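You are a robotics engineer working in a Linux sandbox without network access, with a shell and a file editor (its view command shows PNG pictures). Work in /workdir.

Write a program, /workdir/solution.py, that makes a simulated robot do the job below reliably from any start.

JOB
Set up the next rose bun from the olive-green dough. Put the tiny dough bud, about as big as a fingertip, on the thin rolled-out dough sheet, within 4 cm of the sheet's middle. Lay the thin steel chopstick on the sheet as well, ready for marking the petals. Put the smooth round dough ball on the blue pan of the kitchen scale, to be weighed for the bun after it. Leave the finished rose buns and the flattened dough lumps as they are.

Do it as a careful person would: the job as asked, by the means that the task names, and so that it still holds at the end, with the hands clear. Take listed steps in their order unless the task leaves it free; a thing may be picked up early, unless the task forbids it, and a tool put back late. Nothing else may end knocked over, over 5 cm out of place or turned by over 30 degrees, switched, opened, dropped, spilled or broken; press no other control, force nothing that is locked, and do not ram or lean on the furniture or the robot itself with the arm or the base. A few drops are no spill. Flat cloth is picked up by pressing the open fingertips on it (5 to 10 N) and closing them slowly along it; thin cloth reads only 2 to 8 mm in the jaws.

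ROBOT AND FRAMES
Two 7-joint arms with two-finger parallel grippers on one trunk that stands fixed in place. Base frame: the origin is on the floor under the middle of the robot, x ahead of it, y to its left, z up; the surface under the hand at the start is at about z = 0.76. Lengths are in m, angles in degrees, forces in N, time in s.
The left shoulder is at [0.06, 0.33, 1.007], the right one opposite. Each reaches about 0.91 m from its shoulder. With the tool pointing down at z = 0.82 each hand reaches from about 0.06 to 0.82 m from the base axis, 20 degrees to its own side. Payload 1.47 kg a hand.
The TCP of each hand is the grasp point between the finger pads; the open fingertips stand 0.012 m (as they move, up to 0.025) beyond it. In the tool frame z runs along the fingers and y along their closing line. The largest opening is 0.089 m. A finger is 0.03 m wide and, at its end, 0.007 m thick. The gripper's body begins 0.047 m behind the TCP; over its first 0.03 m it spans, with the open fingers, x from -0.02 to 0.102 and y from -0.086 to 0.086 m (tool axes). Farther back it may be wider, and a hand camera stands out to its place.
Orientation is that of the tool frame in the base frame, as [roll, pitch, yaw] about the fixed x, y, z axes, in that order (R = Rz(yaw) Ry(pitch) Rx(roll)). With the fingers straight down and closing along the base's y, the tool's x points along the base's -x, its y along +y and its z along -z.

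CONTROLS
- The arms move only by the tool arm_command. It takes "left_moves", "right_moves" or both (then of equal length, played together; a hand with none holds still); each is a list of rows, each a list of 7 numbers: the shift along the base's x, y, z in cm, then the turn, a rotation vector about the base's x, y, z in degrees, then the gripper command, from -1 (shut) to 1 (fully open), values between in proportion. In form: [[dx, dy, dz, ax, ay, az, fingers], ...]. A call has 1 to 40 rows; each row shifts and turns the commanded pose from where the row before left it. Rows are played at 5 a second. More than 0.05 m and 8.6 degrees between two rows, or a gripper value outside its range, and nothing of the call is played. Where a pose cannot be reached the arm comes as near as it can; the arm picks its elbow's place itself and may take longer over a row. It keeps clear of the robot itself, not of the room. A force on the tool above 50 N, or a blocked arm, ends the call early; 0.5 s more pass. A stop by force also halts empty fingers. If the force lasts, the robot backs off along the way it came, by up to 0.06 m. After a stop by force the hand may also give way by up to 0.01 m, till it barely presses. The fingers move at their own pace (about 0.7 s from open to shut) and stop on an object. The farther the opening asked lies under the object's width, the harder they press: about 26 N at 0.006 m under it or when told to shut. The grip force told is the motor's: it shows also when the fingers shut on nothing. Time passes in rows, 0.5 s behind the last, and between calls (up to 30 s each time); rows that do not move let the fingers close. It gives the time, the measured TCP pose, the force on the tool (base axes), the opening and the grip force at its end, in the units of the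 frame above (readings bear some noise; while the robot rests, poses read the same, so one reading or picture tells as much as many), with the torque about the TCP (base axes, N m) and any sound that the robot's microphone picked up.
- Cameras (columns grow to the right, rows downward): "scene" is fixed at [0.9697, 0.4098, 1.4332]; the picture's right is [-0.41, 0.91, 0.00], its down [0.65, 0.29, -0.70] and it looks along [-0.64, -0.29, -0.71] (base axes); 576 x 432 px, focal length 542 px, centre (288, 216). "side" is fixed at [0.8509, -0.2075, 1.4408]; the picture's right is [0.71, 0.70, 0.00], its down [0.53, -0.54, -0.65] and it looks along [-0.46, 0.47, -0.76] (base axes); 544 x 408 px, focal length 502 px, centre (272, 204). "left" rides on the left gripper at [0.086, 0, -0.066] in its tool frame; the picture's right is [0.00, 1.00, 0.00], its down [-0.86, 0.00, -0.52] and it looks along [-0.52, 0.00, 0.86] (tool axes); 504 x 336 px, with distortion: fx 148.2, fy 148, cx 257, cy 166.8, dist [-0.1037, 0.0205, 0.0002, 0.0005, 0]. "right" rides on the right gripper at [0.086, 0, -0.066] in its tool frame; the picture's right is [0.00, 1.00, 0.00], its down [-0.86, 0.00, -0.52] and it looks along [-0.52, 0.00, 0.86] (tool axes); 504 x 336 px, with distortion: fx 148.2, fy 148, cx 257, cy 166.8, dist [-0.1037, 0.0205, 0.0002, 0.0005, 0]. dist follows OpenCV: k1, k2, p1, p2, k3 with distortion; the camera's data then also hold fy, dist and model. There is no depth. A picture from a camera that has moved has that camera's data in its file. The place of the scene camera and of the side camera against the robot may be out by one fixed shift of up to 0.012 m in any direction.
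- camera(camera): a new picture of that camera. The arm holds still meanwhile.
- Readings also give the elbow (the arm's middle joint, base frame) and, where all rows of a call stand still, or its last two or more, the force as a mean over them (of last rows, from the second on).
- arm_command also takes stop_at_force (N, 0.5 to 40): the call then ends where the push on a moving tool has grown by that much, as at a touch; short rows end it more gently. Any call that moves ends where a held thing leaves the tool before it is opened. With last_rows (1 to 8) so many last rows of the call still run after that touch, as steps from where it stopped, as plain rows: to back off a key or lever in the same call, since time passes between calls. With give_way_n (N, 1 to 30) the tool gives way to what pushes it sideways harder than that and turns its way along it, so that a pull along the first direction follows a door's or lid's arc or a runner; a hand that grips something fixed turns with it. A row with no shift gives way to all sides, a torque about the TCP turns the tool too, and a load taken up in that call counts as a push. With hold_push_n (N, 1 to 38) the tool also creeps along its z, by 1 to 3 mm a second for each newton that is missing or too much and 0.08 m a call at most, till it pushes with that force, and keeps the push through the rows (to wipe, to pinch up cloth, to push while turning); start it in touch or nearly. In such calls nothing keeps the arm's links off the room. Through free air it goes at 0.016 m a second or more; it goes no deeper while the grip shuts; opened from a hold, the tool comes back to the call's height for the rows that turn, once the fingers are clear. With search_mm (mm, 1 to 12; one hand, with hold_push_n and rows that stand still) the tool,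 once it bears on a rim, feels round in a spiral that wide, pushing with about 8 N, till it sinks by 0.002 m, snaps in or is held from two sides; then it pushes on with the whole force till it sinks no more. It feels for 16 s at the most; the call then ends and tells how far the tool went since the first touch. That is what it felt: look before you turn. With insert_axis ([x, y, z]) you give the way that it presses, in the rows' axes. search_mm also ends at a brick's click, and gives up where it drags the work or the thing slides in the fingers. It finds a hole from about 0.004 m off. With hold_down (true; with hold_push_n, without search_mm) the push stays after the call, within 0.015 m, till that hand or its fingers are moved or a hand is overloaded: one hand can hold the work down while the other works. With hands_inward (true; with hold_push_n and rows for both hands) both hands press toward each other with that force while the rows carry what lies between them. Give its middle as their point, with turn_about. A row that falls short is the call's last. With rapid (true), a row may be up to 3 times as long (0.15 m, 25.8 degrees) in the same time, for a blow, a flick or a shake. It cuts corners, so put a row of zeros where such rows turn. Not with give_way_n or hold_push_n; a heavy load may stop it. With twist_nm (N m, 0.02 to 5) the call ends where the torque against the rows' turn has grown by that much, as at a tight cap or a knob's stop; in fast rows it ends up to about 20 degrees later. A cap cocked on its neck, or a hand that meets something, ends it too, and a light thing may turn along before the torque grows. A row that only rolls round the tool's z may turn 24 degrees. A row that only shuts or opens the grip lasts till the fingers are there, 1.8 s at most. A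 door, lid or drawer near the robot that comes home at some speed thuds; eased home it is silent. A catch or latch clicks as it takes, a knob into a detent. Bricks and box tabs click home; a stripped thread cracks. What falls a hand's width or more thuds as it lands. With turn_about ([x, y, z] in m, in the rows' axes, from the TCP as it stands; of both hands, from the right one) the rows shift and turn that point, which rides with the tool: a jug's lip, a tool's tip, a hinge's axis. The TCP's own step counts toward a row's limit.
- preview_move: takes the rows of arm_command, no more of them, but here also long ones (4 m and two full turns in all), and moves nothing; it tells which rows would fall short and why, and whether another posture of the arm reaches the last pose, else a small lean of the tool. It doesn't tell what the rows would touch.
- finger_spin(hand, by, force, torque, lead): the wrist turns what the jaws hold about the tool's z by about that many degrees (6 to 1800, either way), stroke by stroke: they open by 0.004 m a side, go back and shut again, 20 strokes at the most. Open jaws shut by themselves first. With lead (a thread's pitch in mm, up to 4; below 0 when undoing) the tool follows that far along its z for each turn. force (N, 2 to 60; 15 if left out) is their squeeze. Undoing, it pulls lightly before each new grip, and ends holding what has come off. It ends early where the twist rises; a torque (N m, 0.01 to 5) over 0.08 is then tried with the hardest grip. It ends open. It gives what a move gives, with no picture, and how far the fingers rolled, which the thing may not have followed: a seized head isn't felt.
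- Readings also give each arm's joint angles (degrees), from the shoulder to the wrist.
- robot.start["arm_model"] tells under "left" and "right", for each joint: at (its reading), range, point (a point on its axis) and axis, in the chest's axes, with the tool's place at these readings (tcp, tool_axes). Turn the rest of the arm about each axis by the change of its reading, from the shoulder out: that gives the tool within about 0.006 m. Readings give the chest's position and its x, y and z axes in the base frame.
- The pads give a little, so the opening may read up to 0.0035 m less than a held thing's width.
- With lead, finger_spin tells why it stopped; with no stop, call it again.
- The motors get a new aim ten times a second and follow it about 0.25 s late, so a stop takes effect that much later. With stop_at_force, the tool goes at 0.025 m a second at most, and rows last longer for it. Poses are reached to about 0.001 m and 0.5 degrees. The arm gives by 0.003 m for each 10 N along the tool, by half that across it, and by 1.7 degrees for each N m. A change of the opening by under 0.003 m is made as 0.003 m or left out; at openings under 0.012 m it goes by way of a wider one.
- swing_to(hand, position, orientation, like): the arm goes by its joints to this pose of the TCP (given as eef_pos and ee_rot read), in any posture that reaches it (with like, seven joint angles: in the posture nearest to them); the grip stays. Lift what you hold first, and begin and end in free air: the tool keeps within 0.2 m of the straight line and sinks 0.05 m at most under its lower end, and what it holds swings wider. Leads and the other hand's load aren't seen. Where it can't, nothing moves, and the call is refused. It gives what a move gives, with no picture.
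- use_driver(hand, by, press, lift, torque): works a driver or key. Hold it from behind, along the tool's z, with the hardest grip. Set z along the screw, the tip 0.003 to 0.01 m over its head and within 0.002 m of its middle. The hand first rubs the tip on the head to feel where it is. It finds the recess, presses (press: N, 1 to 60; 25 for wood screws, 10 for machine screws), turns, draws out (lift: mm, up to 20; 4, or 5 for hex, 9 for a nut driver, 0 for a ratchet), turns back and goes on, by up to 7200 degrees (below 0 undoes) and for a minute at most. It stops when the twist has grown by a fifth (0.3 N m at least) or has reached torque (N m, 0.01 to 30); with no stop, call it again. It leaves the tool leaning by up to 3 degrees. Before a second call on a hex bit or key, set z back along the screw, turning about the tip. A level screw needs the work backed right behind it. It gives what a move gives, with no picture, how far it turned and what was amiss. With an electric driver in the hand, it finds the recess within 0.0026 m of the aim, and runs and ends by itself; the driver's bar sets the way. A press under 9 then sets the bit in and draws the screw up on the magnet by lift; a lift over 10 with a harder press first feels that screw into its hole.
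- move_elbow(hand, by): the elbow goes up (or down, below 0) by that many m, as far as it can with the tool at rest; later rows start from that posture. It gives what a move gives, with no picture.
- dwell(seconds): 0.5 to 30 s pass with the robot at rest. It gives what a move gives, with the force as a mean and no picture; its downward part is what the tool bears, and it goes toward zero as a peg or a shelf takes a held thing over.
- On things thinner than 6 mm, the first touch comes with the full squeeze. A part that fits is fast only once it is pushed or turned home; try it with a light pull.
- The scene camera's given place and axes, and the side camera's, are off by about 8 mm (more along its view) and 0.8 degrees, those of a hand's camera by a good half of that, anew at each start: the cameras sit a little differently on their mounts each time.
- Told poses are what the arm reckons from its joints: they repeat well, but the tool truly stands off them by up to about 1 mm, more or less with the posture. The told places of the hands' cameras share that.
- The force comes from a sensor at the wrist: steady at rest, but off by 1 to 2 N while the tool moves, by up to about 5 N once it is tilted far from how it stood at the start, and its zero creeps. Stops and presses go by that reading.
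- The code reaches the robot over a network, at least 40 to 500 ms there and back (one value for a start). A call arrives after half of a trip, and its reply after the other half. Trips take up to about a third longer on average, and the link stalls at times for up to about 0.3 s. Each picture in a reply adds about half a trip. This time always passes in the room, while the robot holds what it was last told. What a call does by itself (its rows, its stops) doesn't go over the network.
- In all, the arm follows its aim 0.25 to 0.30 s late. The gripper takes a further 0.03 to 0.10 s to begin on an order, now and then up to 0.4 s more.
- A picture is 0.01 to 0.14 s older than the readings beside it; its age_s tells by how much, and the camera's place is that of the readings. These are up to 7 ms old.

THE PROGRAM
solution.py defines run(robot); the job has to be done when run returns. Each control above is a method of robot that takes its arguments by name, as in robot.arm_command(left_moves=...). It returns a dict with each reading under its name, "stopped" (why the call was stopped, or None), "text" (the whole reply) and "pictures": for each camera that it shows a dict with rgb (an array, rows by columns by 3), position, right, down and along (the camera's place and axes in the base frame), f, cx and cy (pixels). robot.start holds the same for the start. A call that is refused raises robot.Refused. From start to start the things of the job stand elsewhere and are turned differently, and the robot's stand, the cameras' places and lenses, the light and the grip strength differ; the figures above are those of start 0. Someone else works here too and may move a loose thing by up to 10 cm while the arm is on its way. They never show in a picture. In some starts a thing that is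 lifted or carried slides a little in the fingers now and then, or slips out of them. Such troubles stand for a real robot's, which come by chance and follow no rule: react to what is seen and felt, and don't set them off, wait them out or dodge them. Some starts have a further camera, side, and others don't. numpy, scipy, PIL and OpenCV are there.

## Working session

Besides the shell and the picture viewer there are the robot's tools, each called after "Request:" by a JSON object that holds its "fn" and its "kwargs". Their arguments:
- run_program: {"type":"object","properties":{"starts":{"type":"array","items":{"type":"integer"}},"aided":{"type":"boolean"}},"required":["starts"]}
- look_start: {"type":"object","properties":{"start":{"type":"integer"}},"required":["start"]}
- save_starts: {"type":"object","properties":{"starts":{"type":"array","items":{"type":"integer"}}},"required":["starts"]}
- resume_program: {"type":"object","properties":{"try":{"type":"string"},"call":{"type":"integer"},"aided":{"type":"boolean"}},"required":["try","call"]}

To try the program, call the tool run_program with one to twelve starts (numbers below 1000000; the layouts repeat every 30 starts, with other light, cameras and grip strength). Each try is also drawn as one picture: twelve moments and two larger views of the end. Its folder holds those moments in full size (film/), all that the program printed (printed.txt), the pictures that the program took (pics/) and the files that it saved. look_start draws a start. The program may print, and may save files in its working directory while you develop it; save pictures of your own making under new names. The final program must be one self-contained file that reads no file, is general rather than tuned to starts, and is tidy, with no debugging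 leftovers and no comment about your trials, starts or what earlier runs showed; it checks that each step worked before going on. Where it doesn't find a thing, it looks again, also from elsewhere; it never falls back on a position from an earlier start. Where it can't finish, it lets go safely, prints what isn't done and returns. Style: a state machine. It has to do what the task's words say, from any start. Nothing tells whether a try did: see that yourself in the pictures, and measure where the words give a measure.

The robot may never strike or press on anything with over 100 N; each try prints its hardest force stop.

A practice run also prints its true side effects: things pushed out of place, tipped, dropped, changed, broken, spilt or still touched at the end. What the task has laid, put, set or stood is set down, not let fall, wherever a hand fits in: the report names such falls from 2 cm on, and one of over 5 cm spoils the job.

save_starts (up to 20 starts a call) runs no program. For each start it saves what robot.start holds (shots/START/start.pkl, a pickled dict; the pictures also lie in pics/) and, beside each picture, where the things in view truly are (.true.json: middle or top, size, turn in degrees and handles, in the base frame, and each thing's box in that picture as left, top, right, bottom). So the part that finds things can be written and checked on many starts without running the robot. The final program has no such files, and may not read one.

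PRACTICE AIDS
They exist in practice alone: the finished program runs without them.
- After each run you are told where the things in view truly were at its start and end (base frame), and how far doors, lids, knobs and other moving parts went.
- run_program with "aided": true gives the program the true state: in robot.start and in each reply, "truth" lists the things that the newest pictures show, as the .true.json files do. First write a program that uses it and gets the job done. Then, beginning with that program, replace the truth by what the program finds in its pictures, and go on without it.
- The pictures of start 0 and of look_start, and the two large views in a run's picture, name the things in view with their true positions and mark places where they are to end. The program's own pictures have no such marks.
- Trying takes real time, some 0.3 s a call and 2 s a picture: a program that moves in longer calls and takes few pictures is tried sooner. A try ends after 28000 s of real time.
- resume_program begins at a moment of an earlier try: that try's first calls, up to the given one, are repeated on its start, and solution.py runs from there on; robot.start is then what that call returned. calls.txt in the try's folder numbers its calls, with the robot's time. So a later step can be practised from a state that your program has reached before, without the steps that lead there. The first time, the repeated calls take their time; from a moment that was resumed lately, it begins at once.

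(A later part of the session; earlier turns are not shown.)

```bash
cd /workdir && ls && ls dev runs && cat dev/p1_vision.py
```

```text
dev
pics
runs
shots
solution.py
start0
dev:
base.py
col.py
crop.py
ev.py
geo.py
m2.py
o1.py
o2.py
p1_vision.py
right.png
scene0.png
scene12.png
scene24.png
show.png
show.py
summ.py
t1.py
tr.py

runs:
003_start0
004_start12
004_start20
004_start3
004_start7
005_start12
005_start20
005_start26
005_start29
005_start6
005_start7
"""Set up the next rose bun: bud and chopstick onto the dough sheet, ball onto the scale's pan.

The left hand does the work and its camera does the measuring. A state machine takes the three
things in turn through find, aim, grasp, lift, carry, set down and verify, and goes back to
finding a thing whenever a picture or a reading shows that a step has not worked.
Lengths are in m, angles in degrees, forces in N.
"""
from dataclasses import dataclass
from enum import Enum, auto

import cv2
import numpy as np
from scipy.ndimage import map_coordinates
from scipy.optimize import minimize
from scipy.spatial.transform import Rotation

# The table and what is on it.
TABLE = 0.76
SHEET_TOP = TABLE + 0.002
PAN_TOP = TABLE + 0.035
PANEL_TOP = TABLE + 0.023
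PANEL_DEPTH = 0.055
SHEET_AREA = (0.009, 0.022)
PAN_SIDES = (0.115, 0.165)
STICK_LENGTH = 0.171

# The hand. A pose is given for the point between the fingertips.
FULL_OPENING = 0.0887
TIP_BEYOND_TCP = 0.025
FINGER_HALF_WIDTH = 0.015
TIP_THICKNESS = 0.006
FINGER_THICKNESS = 0.0145
CAMERA_IN_TOOL = np.array([0.086, 0.0, -0.066])
CAMERA_AXES_IN_TOOL = np.array([[0.0, 1.0, 0.0], [-0.8564, 0.0, -0.5163], [-0.5163, 0.0, 0.8564]])


@dataclass(frozen=True)
class Thing:
    """One of the three things to be moved."""
    name: str
    radius: float
    half_height: float
    opening: float      # of the jaws around it, before the grip and after the release


BUD = Thing("dough bud", 0.0068, 0.006, 0.028)
STICK = Thing("chopstick", 0.003, 0.003, 0.015)
BALL = Thing("dough ball", 0.0215, 0.015, 0.058)


@dataclass
class Sighting:
    """Where a thing lies; angle is the chopstick's direction."""
    xy: np.ndarray
    angle: float = 0.0
    score: float = 0.0


@dataclass
class Patch:
    """A level outline: the sheet or the pan."""
    xy: np.ndarray
    outline: np.ndarray

    def depth_of(self, xy):
        """How far a point lies inside the outline (below zero: outside)."""
        contour = (self.outline * 1000).astype(np.float32)
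        return cv2.pointPolygonTest(contour, (float(xy[0] * 1000), float(xy[1] * 1000)), True) / 1000


# ---------------------------------------------------------------- geometry

def heading(angle):
    """Unit vector(s) in the plane."""
    angle = np.radians(angle)
    return np.stack([np.cos(angle), np.sin(angle)], -1)


def at_height(xy, z):
    xy = np.asarray(xy, float)
    return np.concatenate([xy, np.full(xy.shape[:-1] + (1,), z)], -1)


def distance(a, b):
    return float(np.linalg.norm(np.subtract(a, b)))


def angle_between_lines(a, b):
    return abs((a - b + 90) % 180 - 90)


def disc(radius):
    size = 2 * int(round(radius)) + 1
    return cv2.getStructuringElement(cv2.MORPH_ELLIPSE, (size, size))


def blur(image, sigma):
    return cv2.GaussianBlur(image.astype(np.float32), (0, 0), sigma)


def tip_reach(opening):
    """How far the fingertips stand beyond the TCP: the fingers swing on parallel links."""
    link, open_spread = 0.055, 0.0355
    spread = open_spread - (FULL_OPENING - opening) / 2
    return 0.012 + np.sqrt(link ** 2 - spread ** 2) - np.sqrt(link ** 2 - open_spread ** 2)


class Grid:
    """A square raster on a level plane; rows run along the base's x, columns along its y."""

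    def __init__(self, centre, half_side, step):
        self.step = step
        self.size = 2 * int(half_side / step) + 1
        self.origin = np.asarray(centre[:2], float) - step * (self.size // 2)

    def place(self, cells):
        return self.origin + np.asarray(cells) * self.step

    def points(self):
        return self.place(np.moveaxis(np.indices((self.size, self.size)), 0, -1))

    def read(self, image, xy, outside=0.0):
        cells = np.moveaxis((np.asarray(xy) - self.origin) / self.step, -1, 0)
        return map_coordinates(image.astype(np.float32, copy=False), cells, order=1, cval=outside)

    def fill(self, outline):
        mask = np.zeros((self.size, self.size), np.uint8)
        corners = ((outline - self.origin) / self.step)[:, ::-1]
        cv2.fillPoly(mask, [np.round(corners * 16).astype(np.int32)], 1, shift=4)
        return mask

    def outline(self, contour):
        return self.place(contour[:, 0, ::-1])


class View:
    """A picture with its camera. Colours are scaled so that the pale table is about (1, 1, 1).

    For a hand camera, shift corrects its place (in its own axes) and opening tells where the
    fingers hide the room.
    """

    def __init__(self, picture, shift=(0.0, 0.0, 0.0), opening=None):
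        u, _, vt = np.linalg.svd(np.array([picture[k] for k in ("right", "down", "along")], float))
        self.axes = u @ vt
        self.shift = np.asarray(shift, float)
        self.eye = np.asarray(picture["position"], float) + self.shift @ self.axes
        self.focal = np.array([picture["f"], picture.get("fy", picture["f"])])
        self.centre = np.array([picture["cx"], picture["cy"]]) - 0.5
        self.distortion = picture.get("dist", np.zeros(5))
        rgb = np.asarray(picture["rgb"], np.float32)
        self.unhidden = np.ones(rgb.shape[:2], np.uint8)
        if opening is not None:
            self._hide_hand(opening)
        brightest = rgb.max(-1)
        pale = (rgb.min(-1) > 0.7 * brightest) & (brightest < 250) & (self.unhidden > 0)
        pale &= brightest > 0.6 * np.percentile(brightest[pale], 90)
        self.colour = rgb / np.median(rgb[pale], axis=0)

    def _hide_hand(self, opening):
        tip = tip_reach(opening)
        inner, outer = opening / 2 - 0.002, opening / 2 + FINGER_THICKNESS + 0.002
        boxes = [([(-0.02, 0.02), (-0.075, 0.075), (-0.06, -0.047)])]
        for side in (-1, 1):
            boxes.append([(-0.018, 0.018), (side * inner, side * outer), (tip - 0.06, tip + 0.002)])
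            boxes.append([(-0.018, 0.018), (side * inner, side * (outer + 0.04)), (-0.06, tip - 0.05)])
        for box in boxes:
            corners = np.stack(np.meshgrid(*[np.linspace(*span, 4) for span in box]), -1)
            pixels = self.tool_pixels(corners.reshape(-1, 3)).astype(np.int32)
            cv2.fillConvexPoly(self.unhidden, cv2.convexHull(pixels), 0)
        body_row = self.tool_pixels(np.array([0.02, 0.0, -0.04]))[1]
        self.unhidden[int(body_row):] = 0

    def _pixels(self, seen):
        """Column and row of points given in the camera's axes."""
        x, y = np.moveaxis(seen[..., :2] / np.maximum(seen[..., 2:], 1e-3), -1, 0)
        k1, k2, p1, p2, k3 = self.distortion
        r2 = np.minimum(x * x + y * y, 25.0)
        radial = 1 + r2 * (k1 + r2 * (k2 + r2 * k3))
        bent = np.stack([x * radial + 2 * p1 * x * y + p2 * (r2 + 2 * x * x),
                         y * radial + p1 * (r2 + 2 * y * y) + 2 * p2 * x * y], -1)
        return np.clip(bent * self.focal + self.centre, -1e4, 1e4)

    def pixels(self, points):
        return self._pixels((points - self.eye) @ self.axes.T)

    def tool_pixels(self, points, shift=None):
        """Pixels of points that ride with the hand, given in the tool frame."""
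        shift = self.shift if shift is None else shift
        return self._pixels((points - CAMERA_IN_TOOL) @ CAMERA_AXES_IN_TOOL.T - shift)

    def sample(self, xy, z, max_slant=62.0):
        """Colours at a two-dimensional array of places at height z, and which of them are seen."""
        pixels = self.pixels(at_height(xy, z)).astype(np.float32)
        colour = cv2.remap(self.colour, pixels, None, cv2.INTER_CUBIC, borderMode=cv2.BORDER_REPLICATE)
        seen = cv2.remap(self.unhidden, pixels, None, cv2.INTER_NEAREST) > 0
        steep = np.linalg.norm(xy - self.eye[:2], axis=-1) < (self.eye[2] - z) * np.tan(np.radians(max_slant))
        return np.maximum(colour, 0), seen & steep


# ---------------------------------------------------------------- perception

def is_dough(colour):
    r, g, b = np.moveaxis(colour, -1, 0)
    return (b < 0.62 * g) & (g > 0.79 * r) & (g < 1.04 * r) & (g > 0.12)


def is_blue(colour):
    r, g, b = np.moveaxis(colour, -1, 0)
    return (r < 0.75 * b) & (b > 1.08 * g) & (g > r) & (b > 0.3)


def is_coloured(colour):
    brightest = colour.max(-1)
    return (colour.min(-1) < 0.6 * brightest) & (brightest > 0.15)


def measure_camera_shift(view, opening):
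    """The hand camera's offset on its mount, from the dark fingers' outline; None if unclear."""
    tip, inner = tip_reach(opening), opening / 2
    edges = []
    for side in (-1, 1):
        path = np.array([[FINGER_HALF_WIDTH, side * (inner + TIP_THICKNESS), tip - 0.007],
                         [FINGER_HALF_WIDTH, side * (inner + TIP_THICKNESS), tip],
                         [FINGER_HALF_WIDTH, side * inner, tip],
                         [-FINGER_HALF_WIDTH, side * inner, tip],
                         [-FINGER_HALF_WIDTH, side * inner, tip - 0.02]])
        for start, end in zip(path, path[1:]):
            run_x, run_y = view.tool_pixels(end) - view.tool_pixels(start)
            outward = side * np.array([-run_y, run_x]) / np.hypot(run_x, run_y)
            edges += [(start + (end - start) * f, outward) for f in np.linspace(0.2, 0.8, 5)]
    points, outward = map(np.array, zip(*edges))
    lit = np.minimum(view.colour.max(-1), 0.6)

    def contrast(shifts, reach):
        pixels = view.tool_pixels(points, shifts[..., None, :])
        outside, inside = (map_coordinates(lit, np.moveaxis((pixels + s * outward)[..., ::-1], -1, 0), order=1)
                           for s in (reach, -reach))
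        return (outside - inside).mean(-1)

    steps = np.arange(-0.021, 0.0211, 0.0015)
    shifts = np.stack(np.meshgrid(steps, steps, steps), -1).reshape(-1, 3)
    best = shifts[contrast(shifts, 2.0).argmax()]
    simplex = best + np.vstack([np.zeros(3), 0.001 * np.eye(3)])
    best = minimize(lambda s: -contrast(s, 1.2), best, method="Nelder-Mead",
                    options={"initial_simplex": simplex, "xatol": 5e-5}).x
    return best if contrast(best, 2.5) > 0.25 else None


def whole_outlines(mask, seen):
    """The contours of a mask that no hidden part of the picture cuts off by much."""
    border = cv2.dilate((~seen).astype(np.uint8), disc(3))
    contours = cv2.findContours(mask.astype(np.uint8), cv2.RETR_EXTERNAL, cv2.CHAIN_APPROX_NONE)[0]
    return [c for c in contours if border[c[:, 0, 1], c[:, 0, 0]].mean() < 0.04]


def patch_from(grid, contour):
    moments = cv2.moments(contour)
    middle = np.array([moments["m01"], moments["m00"] and moments["m10"]]) / moments["m00"]
    return Patch(grid.place(middle), grid.outline(contour))


def find_sheet(view, around, radius):
    """The wide, even stretch of dough."""
    grid = Grid(around, radius, 0.002)
    colour, seen = view.sample(grid.points(), SHEET_TOP)
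    dough = (is_dough(colour) & seen).astype(np.uint8)
    solid = cv2.morphologyEx(cv2.morphologyEx(dough, cv2.MORPH_CLOSE, disc(3)), cv2.MORPH_OPEN, disc(2))
    core = cv2.morphologyEx(solid, cv2.MORPH_OPEN, disc(0.03 / grid.step))
    solid &= cv2.dilate(core, disc(0.02 / grid.step))
    shade = np.log(colour[..., 1] + 0.05)
    roughness = np.abs(blur(shade, 1) - blur(shade, 3))
    found = []
    for contour in whole_outlines(solid, seen):
        if SHEET_AREA[0] < cv2.contourArea(contour) * grid.step ** 2 < SHEET_AREA[1]:
            patch = patch_from(grid, contour)
            inside = cv2.erode(grid.fill(patch.outline), disc(4)) > 0
            found.append((np.median(roughness[inside]), patch))
    roughness, patch = min(found, key=lambda item: item[0], default=(1.0, None))
    return patch if roughness < 0.02 else None


def find_pan(view, around, radius):
    """The blue, rounded square; its hull bridges glare and whatever lies on it."""
    grid = Grid(around, radius, 0.0015)
    colour, seen = view.sample(grid.points(), PAN_TOP)
    blue = cv2.morphologyEx((is_blue(colour) & seen).astype(np.uint8), cv2.MORPH_OPEN, disc(2))
    blue = cv2.morphologyEx(blue, cv2.MORPH_CLOSE, disc(4))
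    found = []
    for contour in whole_outlines(blue, seen):
        hull = cv2.convexHull(contour)
        sides = np.array(cv2.minAreaRect(hull)[1]) * grid.step
        if PAN_SIDES[0] < sides.min() and sides.max() < PAN_SIDES[1]:
            found.append((cv2.contourArea(hull) * grid.step ** 2 / sides.prod(), patch_from(grid, hull)))
    fullness, patch = max(found, key=lambda item: item[0], default=(0.0, None))
    return patch if fullness > 0.8 else None


def scale_footprint(view, pan):
    """The scale's outline: the pan's rectangle, drawn out on the side of the dark key panel."""
    middle, sides, angle = cv2.minAreaRect((pan.outline * 1000).astype(np.float32))
    middle, half = np.array(middle) / 1000, np.array(sides) / 2000 + 0.004
    axes = heading(np.array([angle, angle + 90]))
    darkness = {}
    for k in (0, 1):
        for sign in (-1, 1):
            out, across = np.meshgrid(half[k] + np.linspace(0.012, 0.042, 8), np.linspace(-0.055, 0.055, 24))
            strip = middle + sign * out[..., None] * axes[k] + across[..., None] * axes[1 - k]
            colour, seen = view.sample(strip, PANEL_TOP)
            darkness[k, sign] = ((colour.max(-1) < 0.33) & seen).mean() * (colour.max(-1) > 0.7).any()
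    k, sign = max(darkness, key=darkness.get)
    middle = middle + sign * axes[k] * PANEL_DEPTH / 2
    half[k] += PANEL_DEPTH / 2
    corner = 0.02
    round_about = heading(np.arange(5, 360, 10))
    return middle + (np.sign(round_about) * (half - corner) + corner * round_about) @ axes


def find_round(view, thing, around, radius, surface=TABLE, sheet=None):
    """The bud or the ball: dough inside the outline that it would show, an edge all round it."""
    z = surface + thing.half_height
    grid = Grid(around, radius + 2 * thing.radius, 0.001)
    colour, seen = view.sample(grid.points(), z)
    colour = blur(colour, 0.7)
    dough = is_dough(colour) & seen
    depth = cv2.distanceTransform(dough.astype(np.uint8), cv2.DIST_L2, 5) * grid.step
    cells = np.argwhere(depth > 0.6 * thing.radius)
    if thing is BALL:
        cells = cells[(cells % 2 == 0).all(1)]
    places = grid.place(cells)
    places = places[np.linalg.norm(places - around, axis=1) < radius]
    if not len(places):
        return None

    on_sheet = np.zeros_like(dough)
    if sheet is not None:
        parallax = (view.eye[2] - z) / (view.eye[2] - SHEET_TOP)
        outline = view.eye[:2] + (sheet.outline - view.eye[:2]) * parallax
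        on_sheet = cv2.dilate(grid.fill(outline), disc(3)) > 0
    shade = np.log(colour[..., 1] + 0.05)
    spokes = heading(np.arange(0, 360, 15))
    margin = 0.0025 if thing is BALL else 0.002

    def rim(places, beyond):
        """The outline seen from the camera: a circle, drawn out along the line of sight."""
        slope = (places - view.eye[:2]) / (view.eye[2] - z)
        tangent = np.linalg.norm(slope, axis=1, keepdims=True) + 1e-6
        stretch = np.hypot(thing.radius, thing.half_height * tangent) - thing.radius
        away = (slope / tangent)[:, None]
        along = (spokes * away).sum(-1, keepdims=True)
        return places[:, None] + spokes * (thing.radius + beyond) + stretch[:, None] * along * away

    def edge_score(places):
        inner, outer = rim(places, -margin), rim(places, margin)
        step = np.abs(grid.read(shade, outer) - grid.read(shade, inner))
        step += np.abs(grid.read(colour[..., 2], outer) - grid.read(colour[..., 2], inner))
        step = np.sort(step * grid.read(seen, outer) * grid.read(dough, inner), axis=1)
        evidence = step / (step + 0.1)
        return (evidence.mean(1) + evidence[:, 2:len(spokes) // 2].mean(1)) / 2

    score = edge_score(places)
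    if thing is BALL:
        texture = np.abs(blur(shade, 1.2) - (blur(shade, 3) * 2 - blur(shade, 4.1)))
        texture = cv2.filter2D(texture, -1, disc(13) / disc(13).sum())
        score *= np.clip(2 - grid.read(texture, places) / BALL_TEXTURE, 0, 1)
        needed = 0.42
    else:
        crowded = grid.read(dough & ~on_sheet, rim(places, 0.005)).mean(1)
        score *= crowded < 0.25
        bare = grid.read(~dough, rim(places, 0.005)).mean(1)
        needed = 0.2 + 0.6 * np.minimum(bare, 0.5)
    best = (score - needed).argmax()
    if (score - needed)[best] < 0:
        return None
    close_by = places[best] + Grid((0, 0), 0.003, 0.0005).points().reshape(-1, 2)
    weights = np.exp(edge_score(close_by) * 40)
    return Sighting(weights @ close_by / weights.sum(), score=float(score[best]))


BALL_TEXTURE = 0.012


def ridge_strength(colour, cells_per_mm):
    """How much each cell looks like part of a thin line along the rows of the raster."""
    colour = cv2.blur(colour, (int(7 * cells_per_mm) | 1, 1))
    across = np.ones((int(9 * cells_per_mm) | 1, 1), np.uint8)
    ridge = cv2.morphologyEx(colour, cv2.MORPH_CLOSE, across) - cv2.morphologyEx(colour, cv2.MORPH_OPEN, across)
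    ridge = cv2.GaussianBlur(ridge.max(-1), (1, 0), 0, sigmaY=1.5 * cells_per_mm)
    return ridge ** 2 / (ridge ** 2 + 0.1 ** 2)


def stick_ground(view, xy, scale):
    """Colours about the chopstick's height, where they are seen, and where it could be lying."""
    z = TABLE + STICK.radius
    colour, seen = view.sample(xy, z)
    possible = (colour.max(-1) > 0.4) & (~is_coloured(colour) | is_dough(colour) | is_blue(colour))
    if scale is not None:
        pixels = view.pixels(at_height(xy, z)).astype(np.float32)
        edge = np.zeros_like(view.unhidden)
        corners = np.vstack([view.pixels(at_height(scale.footprint, h)) for h in (TABLE, PAN_TOP - 0.005)])
        cv2.fillConvexPoly(edge, cv2.convexHull(corners.astype(np.int32)), 1)
        inner = scale.pan.xy + 0.85 * (scale.pan.outline - scale.pan.xy)
        cv2.fillPoly(edge, [view.pixels(at_height(inner, PAN_TOP)).astype(np.int32)], 0)
        seen &= cv2.remap(edge, pixels, None, cv2.INTER_NEAREST) == 0
    return colour, seen, possible


def find_stick(views, around, radius, scale=None, angles=range(0, 180, 3)):
    """The chopstick: a lone thin line of its length on which the views agree."""
    grid = Grid(around, radius + 0.6 * STICK_LENGTH, 0.00125)
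    per_mm, size = 0.001 / grid.step, (grid.size, grid.size)
    middle = (grid.size // 2, grid.size // 2)
    layers = [stick_ground(view, grid.points(), scale) for view in views]
    flank, length = int(round(9 * per_mm)), int(STICK_LENGTH / grid.step) | 1
    within = np.hypot(*(np.indices(size) - middle[0])) * grid.step < radius
    best = None
    for angle in angles:
        turn = cv2.getRotationMatrix2D(middle, 90 - angle, 1)
        total, weight = np.zeros(size, np.float32), np.zeros(size, np.float32)
        for colour, seen, possible in layers:
            ridge = ridge_strength(cv2.warpAffine(colour, turn, size), per_mm)
            flags = cv2.warpAffine(np.dstack([seen, possible]).astype(np.uint8), turn, size)
            seen = cv2.erode(flags[..., 0], np.ones((5, 1), np.uint8))
            beside = np.maximum(np.roll(ridge, flank, 0), np.roll(ridge, -flank, 0))
            ground = np.roll(flags[..., 1], flank, 0) & np.roll(flags[..., 1], -flank, 0)
            total += seen * ground * (ridge - 0.7 * beside)
            weight += seen
        evidence = (total - 0.12 * weight) / np.maximum(weight, 1)
        score = cv2.blur(evidence, (length, 1), borderType=cv2.BORDER_CONSTANT) * within
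        row, column = np.unravel_index(score.argmax(), size)
        if best is None or score[row, column] > best.score:
            cell = cv2.invertAffineTransform(turn) @ [column, row, 1]
            best = Sighting(grid.place(cell[::-1]), float(angle), float(score[row, column]))
    return refine_stick(views, best, scale) if best.score > STICK_SCORE else None


STICK_SCORE = 0.15


def refine_stick(views, stick, scale):
    """Fit the line to the middle of the ridge, piece by piece along it."""
    step = 0.0005
    along, across = np.arange(-0.08, 0.08, step), np.arange(-0.014, 0.0141, step)
    for _ in range(2):
        forward, sideways = heading(stick.angle), heading(stick.angle + 90)
        strip = stick.xy + along[None, :, None] * forward + across[:, None, None] * sideways
        ridge = 0
        for view in views:
            colour, seen, _ = stick_ground(view, strip, scale)
            ridge = ridge + ridge_strength(colour, 0.001 / step) * seen[np.abs(across) < 0.005].all(0)
        core = np.abs(across) < 0.0065
        ridge = np.maximum(ridge[core] - 0.5 * ridge[core].max(0), 0)
        weight = np.sqrt(ridge.sum(0))
        if (weight > 0).sum() < 40:
            break
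        offset = across[core] @ ridge / (ridge.sum(0) + 1e-6)
        slope, shift = np.polyfit(along, offset, 1, w=weight)
        weight = weight / (1 + ((offset - shift - slope * along) / 0.001) ** 2)
        slope, shift = np.polyfit(along, offset, 1, w=weight)
        stick = Sighting(stick.xy + shift * sideways, (stick.angle + np.degrees(slope)) % 180, stick.score)
    return stick


@dataclass
class Scale:
    pan: Patch
    footprint: np.ndarray
```

```bash
cd /workdir && cat dev/base.py dev/geo.py dev/ev.py dev/t1.py dev/show.py dev/crop.py dev/tr.py && cat solution.py | tail -150
```

```text
import numpy as np, pickle
from scipy.spatial.transform import Rotation as Rot
FULL=0.0887
def down(yaw): return Rot.from_euler('xyz',[180,0,180+yaw],degrees=True)
class B:
    def __init__(s,robot):
        s.r=robot; s.last=robot.start; s.g={'left':1.0,'right':1.0}; s.log=[]; s.truth={}; s.txt=open('trace.txt','w')
        s.upd(robot.start); s.cmd={h:(s.pos(h),s.rot(h)) for h in s.g}
    def upd(s,o):
        if 'left_eef_pos' in o: s.last=o
        tr=o.get('truth')
        if tr:
            if isinstance(tr,dict): tr=tr.get('things',tr)
            s.all=tr
            for t in tr:
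                n=t['name']
                if n in('dough bud','dough ball','steel chopstick','dough sheet',"scale's pan") and n in s.truth:
                    k='top' if 'pan' in n else 'centre'
                    if np.linalg.norm(np.subtract(t[k],s.truth[n][k]))>0.004: print('   TRUTH',n,s.truth[n][k],'->',t[k],t.get('yaw'),file=s.txt)
                s.truth[n]=t
        return o
    def pos(s,h): return np.array(s.last[h+'_eef_pos'])
    def rot(s,h): return Rot.from_euler('xyz',s.last[h+'_ee_rot'],degrees=True)
    def move(s,h,p,yaw=None,step=0.03,still=1,**k):
        p=np.array(p,float); p0,r0=s.cmd[h]
        r=r0 if yaw is None else (down(yaw) if np.isscalar(yaw) else yaw)
        d=p-p0; rv=(r*r0.inv()).as_rotvec(degrees=True)
        n=int(max(1,np.ceil(np.linalg.norm(d)/step),np.ceil(np.linalg.norm(rv)/8)))
        rows=[list(d*100/n)+list(rv/n)+[s.g[h]]]*n+[[0]*6+[s.g[h]]]*still
        o=s.upd(s.r.arm_command(**{h+'_moves':rows},**k))
        if 'out of reach' in o['text']: s.cmd[h]=(s.pos(h),s.rot(h))
        elif o['stopped']:
            f=np.clip((s.pos(h)-p0)@d/max(d@d,1e-9),0,1); s.cmd[h]=(p0+f*d,Rot.from_rotvec(rv*f,degrees=True)*r0)
        else: s.cmd[h]=(p,r)
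        s.say(h,'move',np.round(p,4)); return o
    def grip(s,h,w,n=1):
        s.g[h]=float(np.clip(2*w/FULL-1,-1,1))
        o=s.upd(s.r.arm_command(**{h+'_moves':[[0]*6+[s.g[h]]]*n}))
        s.say(h,'grip',w); return o
    def say(s,h,*a):
        o=s.last
        ex=[l for l in o['text'].split('\n') if not l.startswith(('t:','left_','right_','chest','truth')) and 'allow a turn' not in l]
        print(*a,'| t',o['t'],o[h+'_eef_pos'],o[h+'_ee_rot'],'F',o[h+'_contact_force'],'w',o[h+'_opening'],'g',o[h+'_grip_force'],'j',[round(x) for x in o[h+'_joint angles']],(o['stopped'] or '')[:90],str(ex)[:200] if ex and not o['stopped'] else '',file=s.txt,flush=True)
    def pic(s,c,tag=''):
        o=s.upd(s.r.camera(camera=c))
        print('pic',tag,file=s.txt)
        s.log.append(dict(tag=tag,cam=c,pic=o['pictures'][c],state={k:v for k,v in s.last.items() if k not in('pictures','truth')},truth=dict(s.truth),all=s.all))
        return o
    def save(s): pickle.dump(s.log,open('log.pkl','wb'))
import numpy as np, cv2, pickle
from scipy.spatial.transform import Rotation as Rot
from scipy.optimize import least_squares
class V:
    def __init__(s,p,off=np.zeros(6)):
        s.rgb=p['rgb']; R=np.array([p['right'],p['down'],p['along']],float)
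        u,_,vt=np.linalg.svd(R); R=u@vt
        s.c=np.array(p['position'])+off[:3]@R; s.R=Rot.from_rotvec(off[3:]).as_matrix()@R
        s.K=np.array([[p['f'],0,p['cx']],[0,p.get('fy',p['f']),p['cy']],[0,0,1.]]); s.d=np.array(p.get('dist',np.zeros(5)),float)
    def proj(s,P):
        q=(np.asarray(P)-s.c)@s.R.T; x,y=q[...,0]/q[...,2],q[...,1]/q[...,2]; r=x*x+y*y; k1,k2,p1,p2,k3=s.d
        f=1+k1*r+k2*r*r+k3*r**3
        return np.stack([(x*f+2*p1*x*y+p2*(r+2*x*x))*s.K[0,0]+s.K[0,2]-.5,(y*f+p1*(r+2*y*y)+2*p2*x*y)*s.K[1,1]+s.K[1,2]-.5],-1)
    def ortho(s,z,x0,x1,y0,y1,res=0.001):
        X,Y=np.meshgrid(np.arange(x0,x1,res),np.arange(y0,y1,res),indexing='ij')
        P=np.stack([X,Y,X*0+z],-1); uv=s.proj(P).astype(np.float32); uv[((P-s.c)@s.R[2])<0.02]=-9
        return cv2.remap(s.rgb,uv[...,0],uv[...,1],cv2.INTER_CUBIC)
def olive(rgb):
    h=cv2.cvtColor(rgb,cv2.COLOR_RGB2HSV); return ((h[...,0]>17)&(h[...,0]<34)&(h[...,1]>150)&(h[...,2]>40)).astype(np.uint8)
def load(r): return pickle.load(open(f'runs/{r}/log.pkl','rb'))
def fit(L):
    obs=[]
    for l in L:
        if l['cam']!='left' or l['tag'] not in('over','over2','over3','cal_open','bud87','bud81','stick_y0','stick87','ball88','ball83','budput2','stickput2'): continue
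        v=V(l['pic']); n,lab,st,cen=cv2.connectedComponentsWithStats(olive(v.rgb))
        for name,r in(('dough bud',0.0068),('dough ball',0.019)):
            c=np.array(l['truth'][name]['centre'])+[0,0,0.0005]
            if c[2]>0.776 or (name=='dough bud' and c[2]>0.7665): continue
            u=v.proj(c); dep=(c-v.c)@v.R[2]
            if dep<0.05 or np.hypot(*(u-[257,167]))>110: continue
            d=np.hypot(*(cen-u).T); d[0]=99; i=d.argmin(); a=np.pi*(r*148/dep)**2
            if d[i]<14 and 0.6<st[i,4]/a<1.6: obs.append((l['pic'],c,cen[i]))
    f=lambda o:np.concatenate([V(p,o).proj(c)-u for p,c,u in obs]+[o[3:]/0.02])
    r=least_squares(f,np.zeros(6),loss='soft_l1',f_scale=0.4); return r.x,len(obs),np.median(abs(r.fun))
if __name__=='__main__':
    for s in (6,7,12,20,26,29):
        o,n,e=fit(load(f'005_start{s}')); print(s,np.round(o[:3]*1000,1),np.round(np.degrees(o[3:]),2),n,round(e,2))
import sys,pickle,time,importlib.util,numpy as np,cv2,glob,json
sys.path.insert(0,'dev')
import geo
def mod(p='dev/p1_vision.py'):
    sp=importlib.util.spec_from_file_location('S',p); S=importlib.util.module_from_spec(sp); sys.modules['S']=S; sp.loader.exec_module(S); return S
import sys; sys.path.insert(0,'dev')
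from ev import *
S=mod()
for s in (6,7,12,20,26,29):
    L=geo.load(f'005_start{s}'); o=geo.fit(L)[0]; out=[]
    for t in('cal_open','cal_60','bud87','ball88'):
        l=[l for l in L if l['tag']==t][0]; w=l['state']['left_opening']; t0=time.time()
        sh=S.measure_camera_shift(S.View(l['pic'],opening=w),w); out.append(None if sh is None else np.round(sh*1000,1).tolist())
    # equivalent shift at the finger tip from the truth fit
    q=(np.array([0,0,0.022])-S.CAMERA_IN_TOOL)@S.CAMERA_AXES_IN_TOOL.T
    eq=q-geo.Rot.from_rotvec(o[3:]).as_matrix()@(q-o[:3])
    print(s,np.round(eq*1000,1),out,round(time.time()-t0,2))
import pickle,sys,cv2,numpy as np
L=pickle.load(open(sys.argv[1]+'/log.pkl','rb'))
tags=sys.argv[3:] 
L=[l for l in L if l['cam'] in('left','right') and (not tags or l['tag'] in tags)]
n=int(sys.argv[2]); W=np.zeros((336*((len(L)+n-1)//n),504*n,3),np.uint8)
for i,l in enumerate(L):
    im=l['pic']['rgb'].copy(); cv2.putText(im,l['tag'],(5,15),0,0.5,(255,0,0),1)
    W[336*(i//n):336*(i//n+1),504*(i%n):504*(i%n+1)]=im
cv2.imwrite('dev/show.png',W[...,::-1])
import pickle,sys,cv2,numpy as np
# usage: x0 y0 x1 y1 scale ncols run:tag[:idx] ...
x0,y0,x1,y1,sc,n=map(int,sys.argv[1:7]); ims=[]
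for a in sys.argv[7:]:
    p=a.split(':'); L=[l for l in pickle.load(open('runs/'+p[0]+'/log.pkl','rb')) if l['tag']==p[1]]
    l=L[int(p[2]) if len(p)>2 else 0]
    im=cv2.resize(l['pic']['rgb'][y0:y1,x0:x1],None,fx=sc,fy=sc,interpolation=cv2.INTER_CUBIC); cv2.putText(im,a,(5,15),0,0.5,(255,0,0),1); ims.append(im)
while len(ims)%n: ims.append(ims[0]*0)
cv2.imwrite('dev/show.png',np.vstack([np.hstack(ims[i:i+n]) for i in range(0,len(ims),n)])[...,::-1])
import sys,re
L=open(sys.argv[1]+'/trace.txt').read().split('\n')
a,b=int(sys.argv[2]),int(sys.argv[3])
for i,l in enumerate(L[a:b],a):
    l=re.sub(r'\[-?1[78][09]\.\d, -?0\.\d, (-?[\d.]+)\]',r'y\1',l); l=re.sub(r'\| t [\d.]+','|',l)
    l=l.replace('stopped in row','STOP').replace('(left hand): the force on the tool changed by as much as was asked; the c','force')
    print(i,l[:230])
import numpy as np, pickle
from scipy.spatial.transform import Rotation as Rot
FULL=0.0887
def down(yaw): return Rot.from_euler('xyz',[180,0,180+yaw],degrees=True)
class B:
    def __init__(s,robot):
        s.r=robot; s.last=robot.start; s.g={'left':1.0,'right':1.0}; s.log=[]; s.truth={}; s.txt=open('trace.txt','w')
        s.upd(robot.start); s.cmd={h:(s.pos(h),s.rot(h)) for h in s.g}
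    def upd(s,o):
        if 'left_eef_pos' in o: s.last=o
        tr=o.get('truth')
        if tr:
            if isinstance(tr,dict): tr=tr.get('things',tr)
            s.all=tr
            for t in tr:
                n=t['name']
                if n in('dough bud','dough ball','steel chopstick','dough sheet',"scale's pan") and n in s.truth:
                    k='top' if 'pan' in n else 'centre'
                    if np.linalg.norm(np.subtract(t[k],s.truth[n][k]))>0.004: print('   TRUTH',n,s.truth[n][k],'->',t[k],t.get('yaw'),file=s.txt)
                s.truth[n]=t
        return o
    def pos(s,h): return np.array(s.last[h+'_eef_pos'])
    def rot(s,h): return Rot.from_euler('xyz',s.last[h+'_ee_rot'],degrees=True)
    def move(s,h,p,yaw=None,step=0.03,still=1,**k):
        p=np.array(p,float); p0,r0=s.cmd[h]
        r=r0 if yaw is None else (down(yaw) if np.isscalar(yaw) else yaw)
        d=p-p0; rv=(r*r0.inv()).as_rotvec(degrees=True)
        n=int(max(1,np.ceil(np.linalg.norm(d)/step),np.ceil(np.linalg.norm(rv)/8)))
        rows=[list(d*100/n)+list(rv/n)+[s.g[h]]]*n+[[0]*6+[s.g[h]]]*still
        o=s.upd(s.r.arm_command(**{h+'_moves':rows},**k))
        if 'out of reach' in o['text']: s.cmd[h]=(s.pos(h),s.rot(h))
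        elif o['stopped']:
            f=np.clip((s.pos(h)-p0)@d/max(d@d,1e-9),0,1); s.cmd[h]=(p0+f*d,Rot.from_rotvec(rv*f,degrees=True)*r0)
        else: s.cmd[h]=(p,r)
        s.say(h,'move',np.round(p,4)); return o
    def grip(s,h,w,n=1):
        s.g[h]=float(np.clip(2*w/FULL-1,-1,1))
        o=s.upd(s.r.arm_command(**{h+'_moves':[[0]*6+[s.g[h]]]*n}))
        s.say(h,'grip',w); return o
    def say(s,h,*a):
        o=s.last
        ex=[l for l in o['text'].split('\n') if not l.startswith(('t:','left_','right_','chest','truth')) and 'allow a turn' not in l]
        print(*a,'| t',o['t'],o[h+'_eef_pos'],o[h+'_ee_rot'],'F',o[h+'_contact_force'],'w',o[h+'_opening'],'g',o[h+'_grip_force'],'j',[round(x) for x in o[h+'_joint angles']],(o['stopped'] or '')[:90],str(ex)[:200] if ex and not o['stopped'] else '',file=s.txt,flush=True)
    def pic(s,c,tag=''):
        o=s.upd(s.r.camera(camera=c))
        print('pic',tag,file=s.txt)
        s.log.append(dict(tag=tag,cam=c,pic=o['pictures'][c],state={k:v for k,v in s.last.items() if k not in('pictures','truth')},truth=dict(s.truth),all=s.all))
        return o
    def save(s): pickle.dump(s.log,open('log.pkl','wb'))
def run(robot):
    b=B(robot); h='left'; Y=180
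    T=lambda n:np.array(b.truth[n]['centre'])
    P=lambda:np.array(b.truth["scale's pan"]['top'])
    sh=T('dough sheet'); m=(sh+P())/2
    b.move('right',[0.30,-0.32,1.10],0)
    p=[0.45,0.2,1.0]
    o=b.upd(robot.swing_to(hand=h,position=p,orientation=[180,0,0],like=[20,-20,0,120,0,75,20])); b.say(h,'swing'); b.cmd[h]=(np.array(p),down(180))
    for q in ([0.70,0.0,0.785],[0.72,0.0,0.785],[0.70,0.0,0.88],[0.68,-0.05,0.785],[0.74,0.1,0.785],[0.76,0.1,0.785],[0.28,0.1,0.785],[0.33,-0.1,0.785]):
        r=robot.preview_move(left_moves=[list((np.array(q)-p)*100)+[0,0,0,1]]); print(q,r['text'][:250],[k for k in r],file=b.txt)
    b.move(h,[m[0]-0.03,m[1]+0.02,0.92],Y,still=2); b.pic(h,'over')
    b.move(h,[m[0]+0.11,m[1]-0.04,0.92],Y,still=2); b.pic(h,'over2')
    b.move(h,[m[0]+0.11,m[1]+0.08,0.92],Y,still=2); b.pic(h,'over3')
    b.move(h,[sh[0]+0.05,sh[1],0.86],Y,still=2); b.pic(h,'cal_open')
    b.grip(h,0.06,3); b.pic(h,'cal_60')
    b.grip(h,0.03,2)
    def approach(name,yawf,zs,tag,off=lambda:np.zeros(3)):
        for z in zs:
            for k in range(3):
                c=T(name); g=c+off(); b.move(h,[g[0],g[1],z],yawf(),still=2); b.pic(h,f'{tag}{int(z*100)}')
                if np.linalg.norm(T(name)-c)<0.004: break
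                b.move(h,b.cmd[h][0]*[1,1,0]+[0,0,0.86])
        return T(name)+off()
    for a in range(3):
        b.grip(h,0.03,2)
        c=approach('dough bud',lambda:Y,(0.87,0.815),'bud')
        b.move(h,[c[0],c[1],0.791],Y,still=0)
        b.move(h,[c[0],c[1],0.780],Y,step=0.002,stop_at_force=2.5,still=0)
        z0=b.pos(h)[2]
        b.move(h,[c[0],c[1],z0+0.0015],Y)
        for w in (0.018,0.015,0.012): b.grip(h,w,2)
        o=b.move(h,[c[0],c[1],z0+0.017],Y,step=0.01); b.pic(h,'budlift')
        if T('dough bud')[2]<0.772: b.move(h,[c[0],c[1],0.86],Y); continue
        sh=T('dough sheet')
        o=b.move(h,[sh[0]-0.014,sh[1],z0+0.017],Y,step=0.02); b.pic(h,'budover')
        if T('dough bud')[2]<0.772: b.move(h,b.cmd[h][0]+[0,0,0.06],Y); b.pic(h,'budlost'); continue
        b.move(h,[sh[0]-0.014,sh[1],z0+0.0035],Y,step=0.003,stop_at_force=2)
        b.grip(h,0.015,4); b.grip(h,0.018,4); b.grip(h,0.024,2)
        b.move(h,b.cmd[h][0]+[0,0,0.03],Y,step=0.01); b.pic(h,'budput1')
        b.move(h,b.cmd[h][0]+[-0.02,0,0.05],Y,still=2); b.pic(h,'budput2')
        print('bud',b.truth['dough bud'],file=b.txt)
        break
    yw=lambda:(b.truth['steel chopstick']['yaw']-180)%180+180
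    def off():
        c=T('steel chopstick'); a=np.radians(b.truth['steel chopstick']['yaw']%180); d=np.array([np.cos(a),np.sin(a),0])
        for s in np.arange(0,0.07,0.005):
            q=c+s*d-P()
            if (q[0]>0.108 or q[1]>0.088) and np.hypot(*((c+s*d)[:2]-[0.06,0.33]))<0.70: break
        return s*d
    for a in range(3):
        b.grip(h,0.016,2)
        c=T('steel chopstick')
        b.move(h,[c[0]-0.05,c[1],0.88],Y,still=2); b.pic(h,'stick_y0')
        c=approach('steel chopstick',yw,(0.87,0.825),'stick',off); of=off()
        b.move(h,[c[0],c[1],0.791],yw(),still=0,step=0.004,stop_at_force=4)
        b.move(h,[c[0],c[1],0.780],yw(),step=0.002,stop_at_force=2.5,still=0)
        z0=b.pos(h)[2]
        b.move(h,[c[0],c[1],z0+0.0007]); b.pic(h,'stickdown')
        b.grip(h,0.0,2)
        b.move(h,[c[0],c[1],z0+0.045],step=0.01,still=3); b.pic(h,'sticklift'); print(b.truth['steel chopstick'],file=b.txt)
        if T('steel chopstick')[2]<0.78: b.move(h,[c[0],c[1],0.87]); continue
        sh=T('dough sheet'); bud=T('dough bud')
        x=max(sh[0]+0.008,bud[0]+0.028); y=sh[1]+np.linalg.norm(of)
        b.move(h,[x,y,z0+0.045],270,step=0.02); b.pic(h,'stickover'); print(b.truth['steel chopstick'],file=b.txt)
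        if T('steel chopstick')[2]<0.78: b.move(h,b.cmd[h][0]+[0,0,0.04]); b.pic(h,'sticklost'); continue
        b.move(h,[x,y,z0+0.01],step=0.01,still=0)
        b.move(h,[x,y,z0],step=0.002,stop_at_force=2,still=0)
        b.grip(h,0.016,2)
        b.move(h,b.cmd[h][0]+[0,0,0.03],step=0.01); b.pic(h,'stickput1')
        b.move(h,[sh[0]-0.03,sh[1],0.88],Y,still=2); b.pic(h,'stickput2')
        break
    for a in range(3):
        b.grip(h,0.058,2)
        c=approach('dough ball',lambda:Y,(0.88,0.83),'ball')
        b.move(h,[c[0],c[1],0.788],Y,step=0.004,stop_at_force=4)
        for w in (0.047,0.044,0.041,0.038): b.grip(h,w,2)
        b.move(h,[c[0],c[1],0.832],step=0.01); b.pic(h,'balllift')
        if T('dough ball')[2]<0.79: b.move(h,[c[0],c[1],0.87]); continue
        p=P(); o=b.move(h,[p[0],p[1],0.832],step=0.02); b.pic(h,'ballover')
        if o['stopped'] or T('dough ball')[2]<0.812: b.move(h,b.cmd[h][0]+[0,0,0.05]); b.pic(h,'balllost'); continue
        b.move(h,[p[0],p[1],0.821],step=0.002,stop_at_force=2,still=0)
        b.grip(h,0.06,2)
        b.move(h,b.cmd[h][0]+[0,0,0.07],step=0.015); b.pic(h,'ballput')
        break
    b.move(h,[m[0]-0.03,m[1]+0.02,0.92],Y,still=2); b.pic(h,'final'); b.pic('scene','final')
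    for n in('dough bud','dough ball','steel chopstick'): print(b.truth[n],file=b.txt)
    b.save(); b.txt.close()
```

```bash
cd /workdir && python dev/show.py runs/005_start7 3 over over2 over3 cal_open bud87 budput2 stick87 stickput2 final && python dev/t1.py
```

```text
6 [ 0.2  2.1 -0.6] [[0.6, 0.7, 3.2], [0.5, 0.3, 4.4], None, [0.7, 0.5, 4.0]] 0.17
7 [ 0.6 -0.4  3.8] [[0.7, -2.5, 7.4], [0.8, -2.7, 8.1], None, [0.9, -2.5, 7.8]] 0.12
12 [0.3 2.2 4. ] [[0.4, 0.2, 7.6], [0.4, -0.0, 8.8], None, [0.5, -0.1, 8.1]] 0.12
20 [-5.1  1.8 -4.7] [[-5.4, -0.7, -0.9], [-5.6, -0.8, -0.5], None, [-5.5, -0.7, -0.5]] 0.12
26 [ 7.8  6.7 -9.9] [[8.1, 3.8, -5.0], [8.0, 3.8, -3.6], None, [7.9, 4.1, -3.9]] 0.16
29 [ 3.1  1.6 -2.1] [[2.9, -1.0, 2.1], [2.9, -1.0, 3.1], None, [2.9, -0.9, 3.1]] 0.12
```

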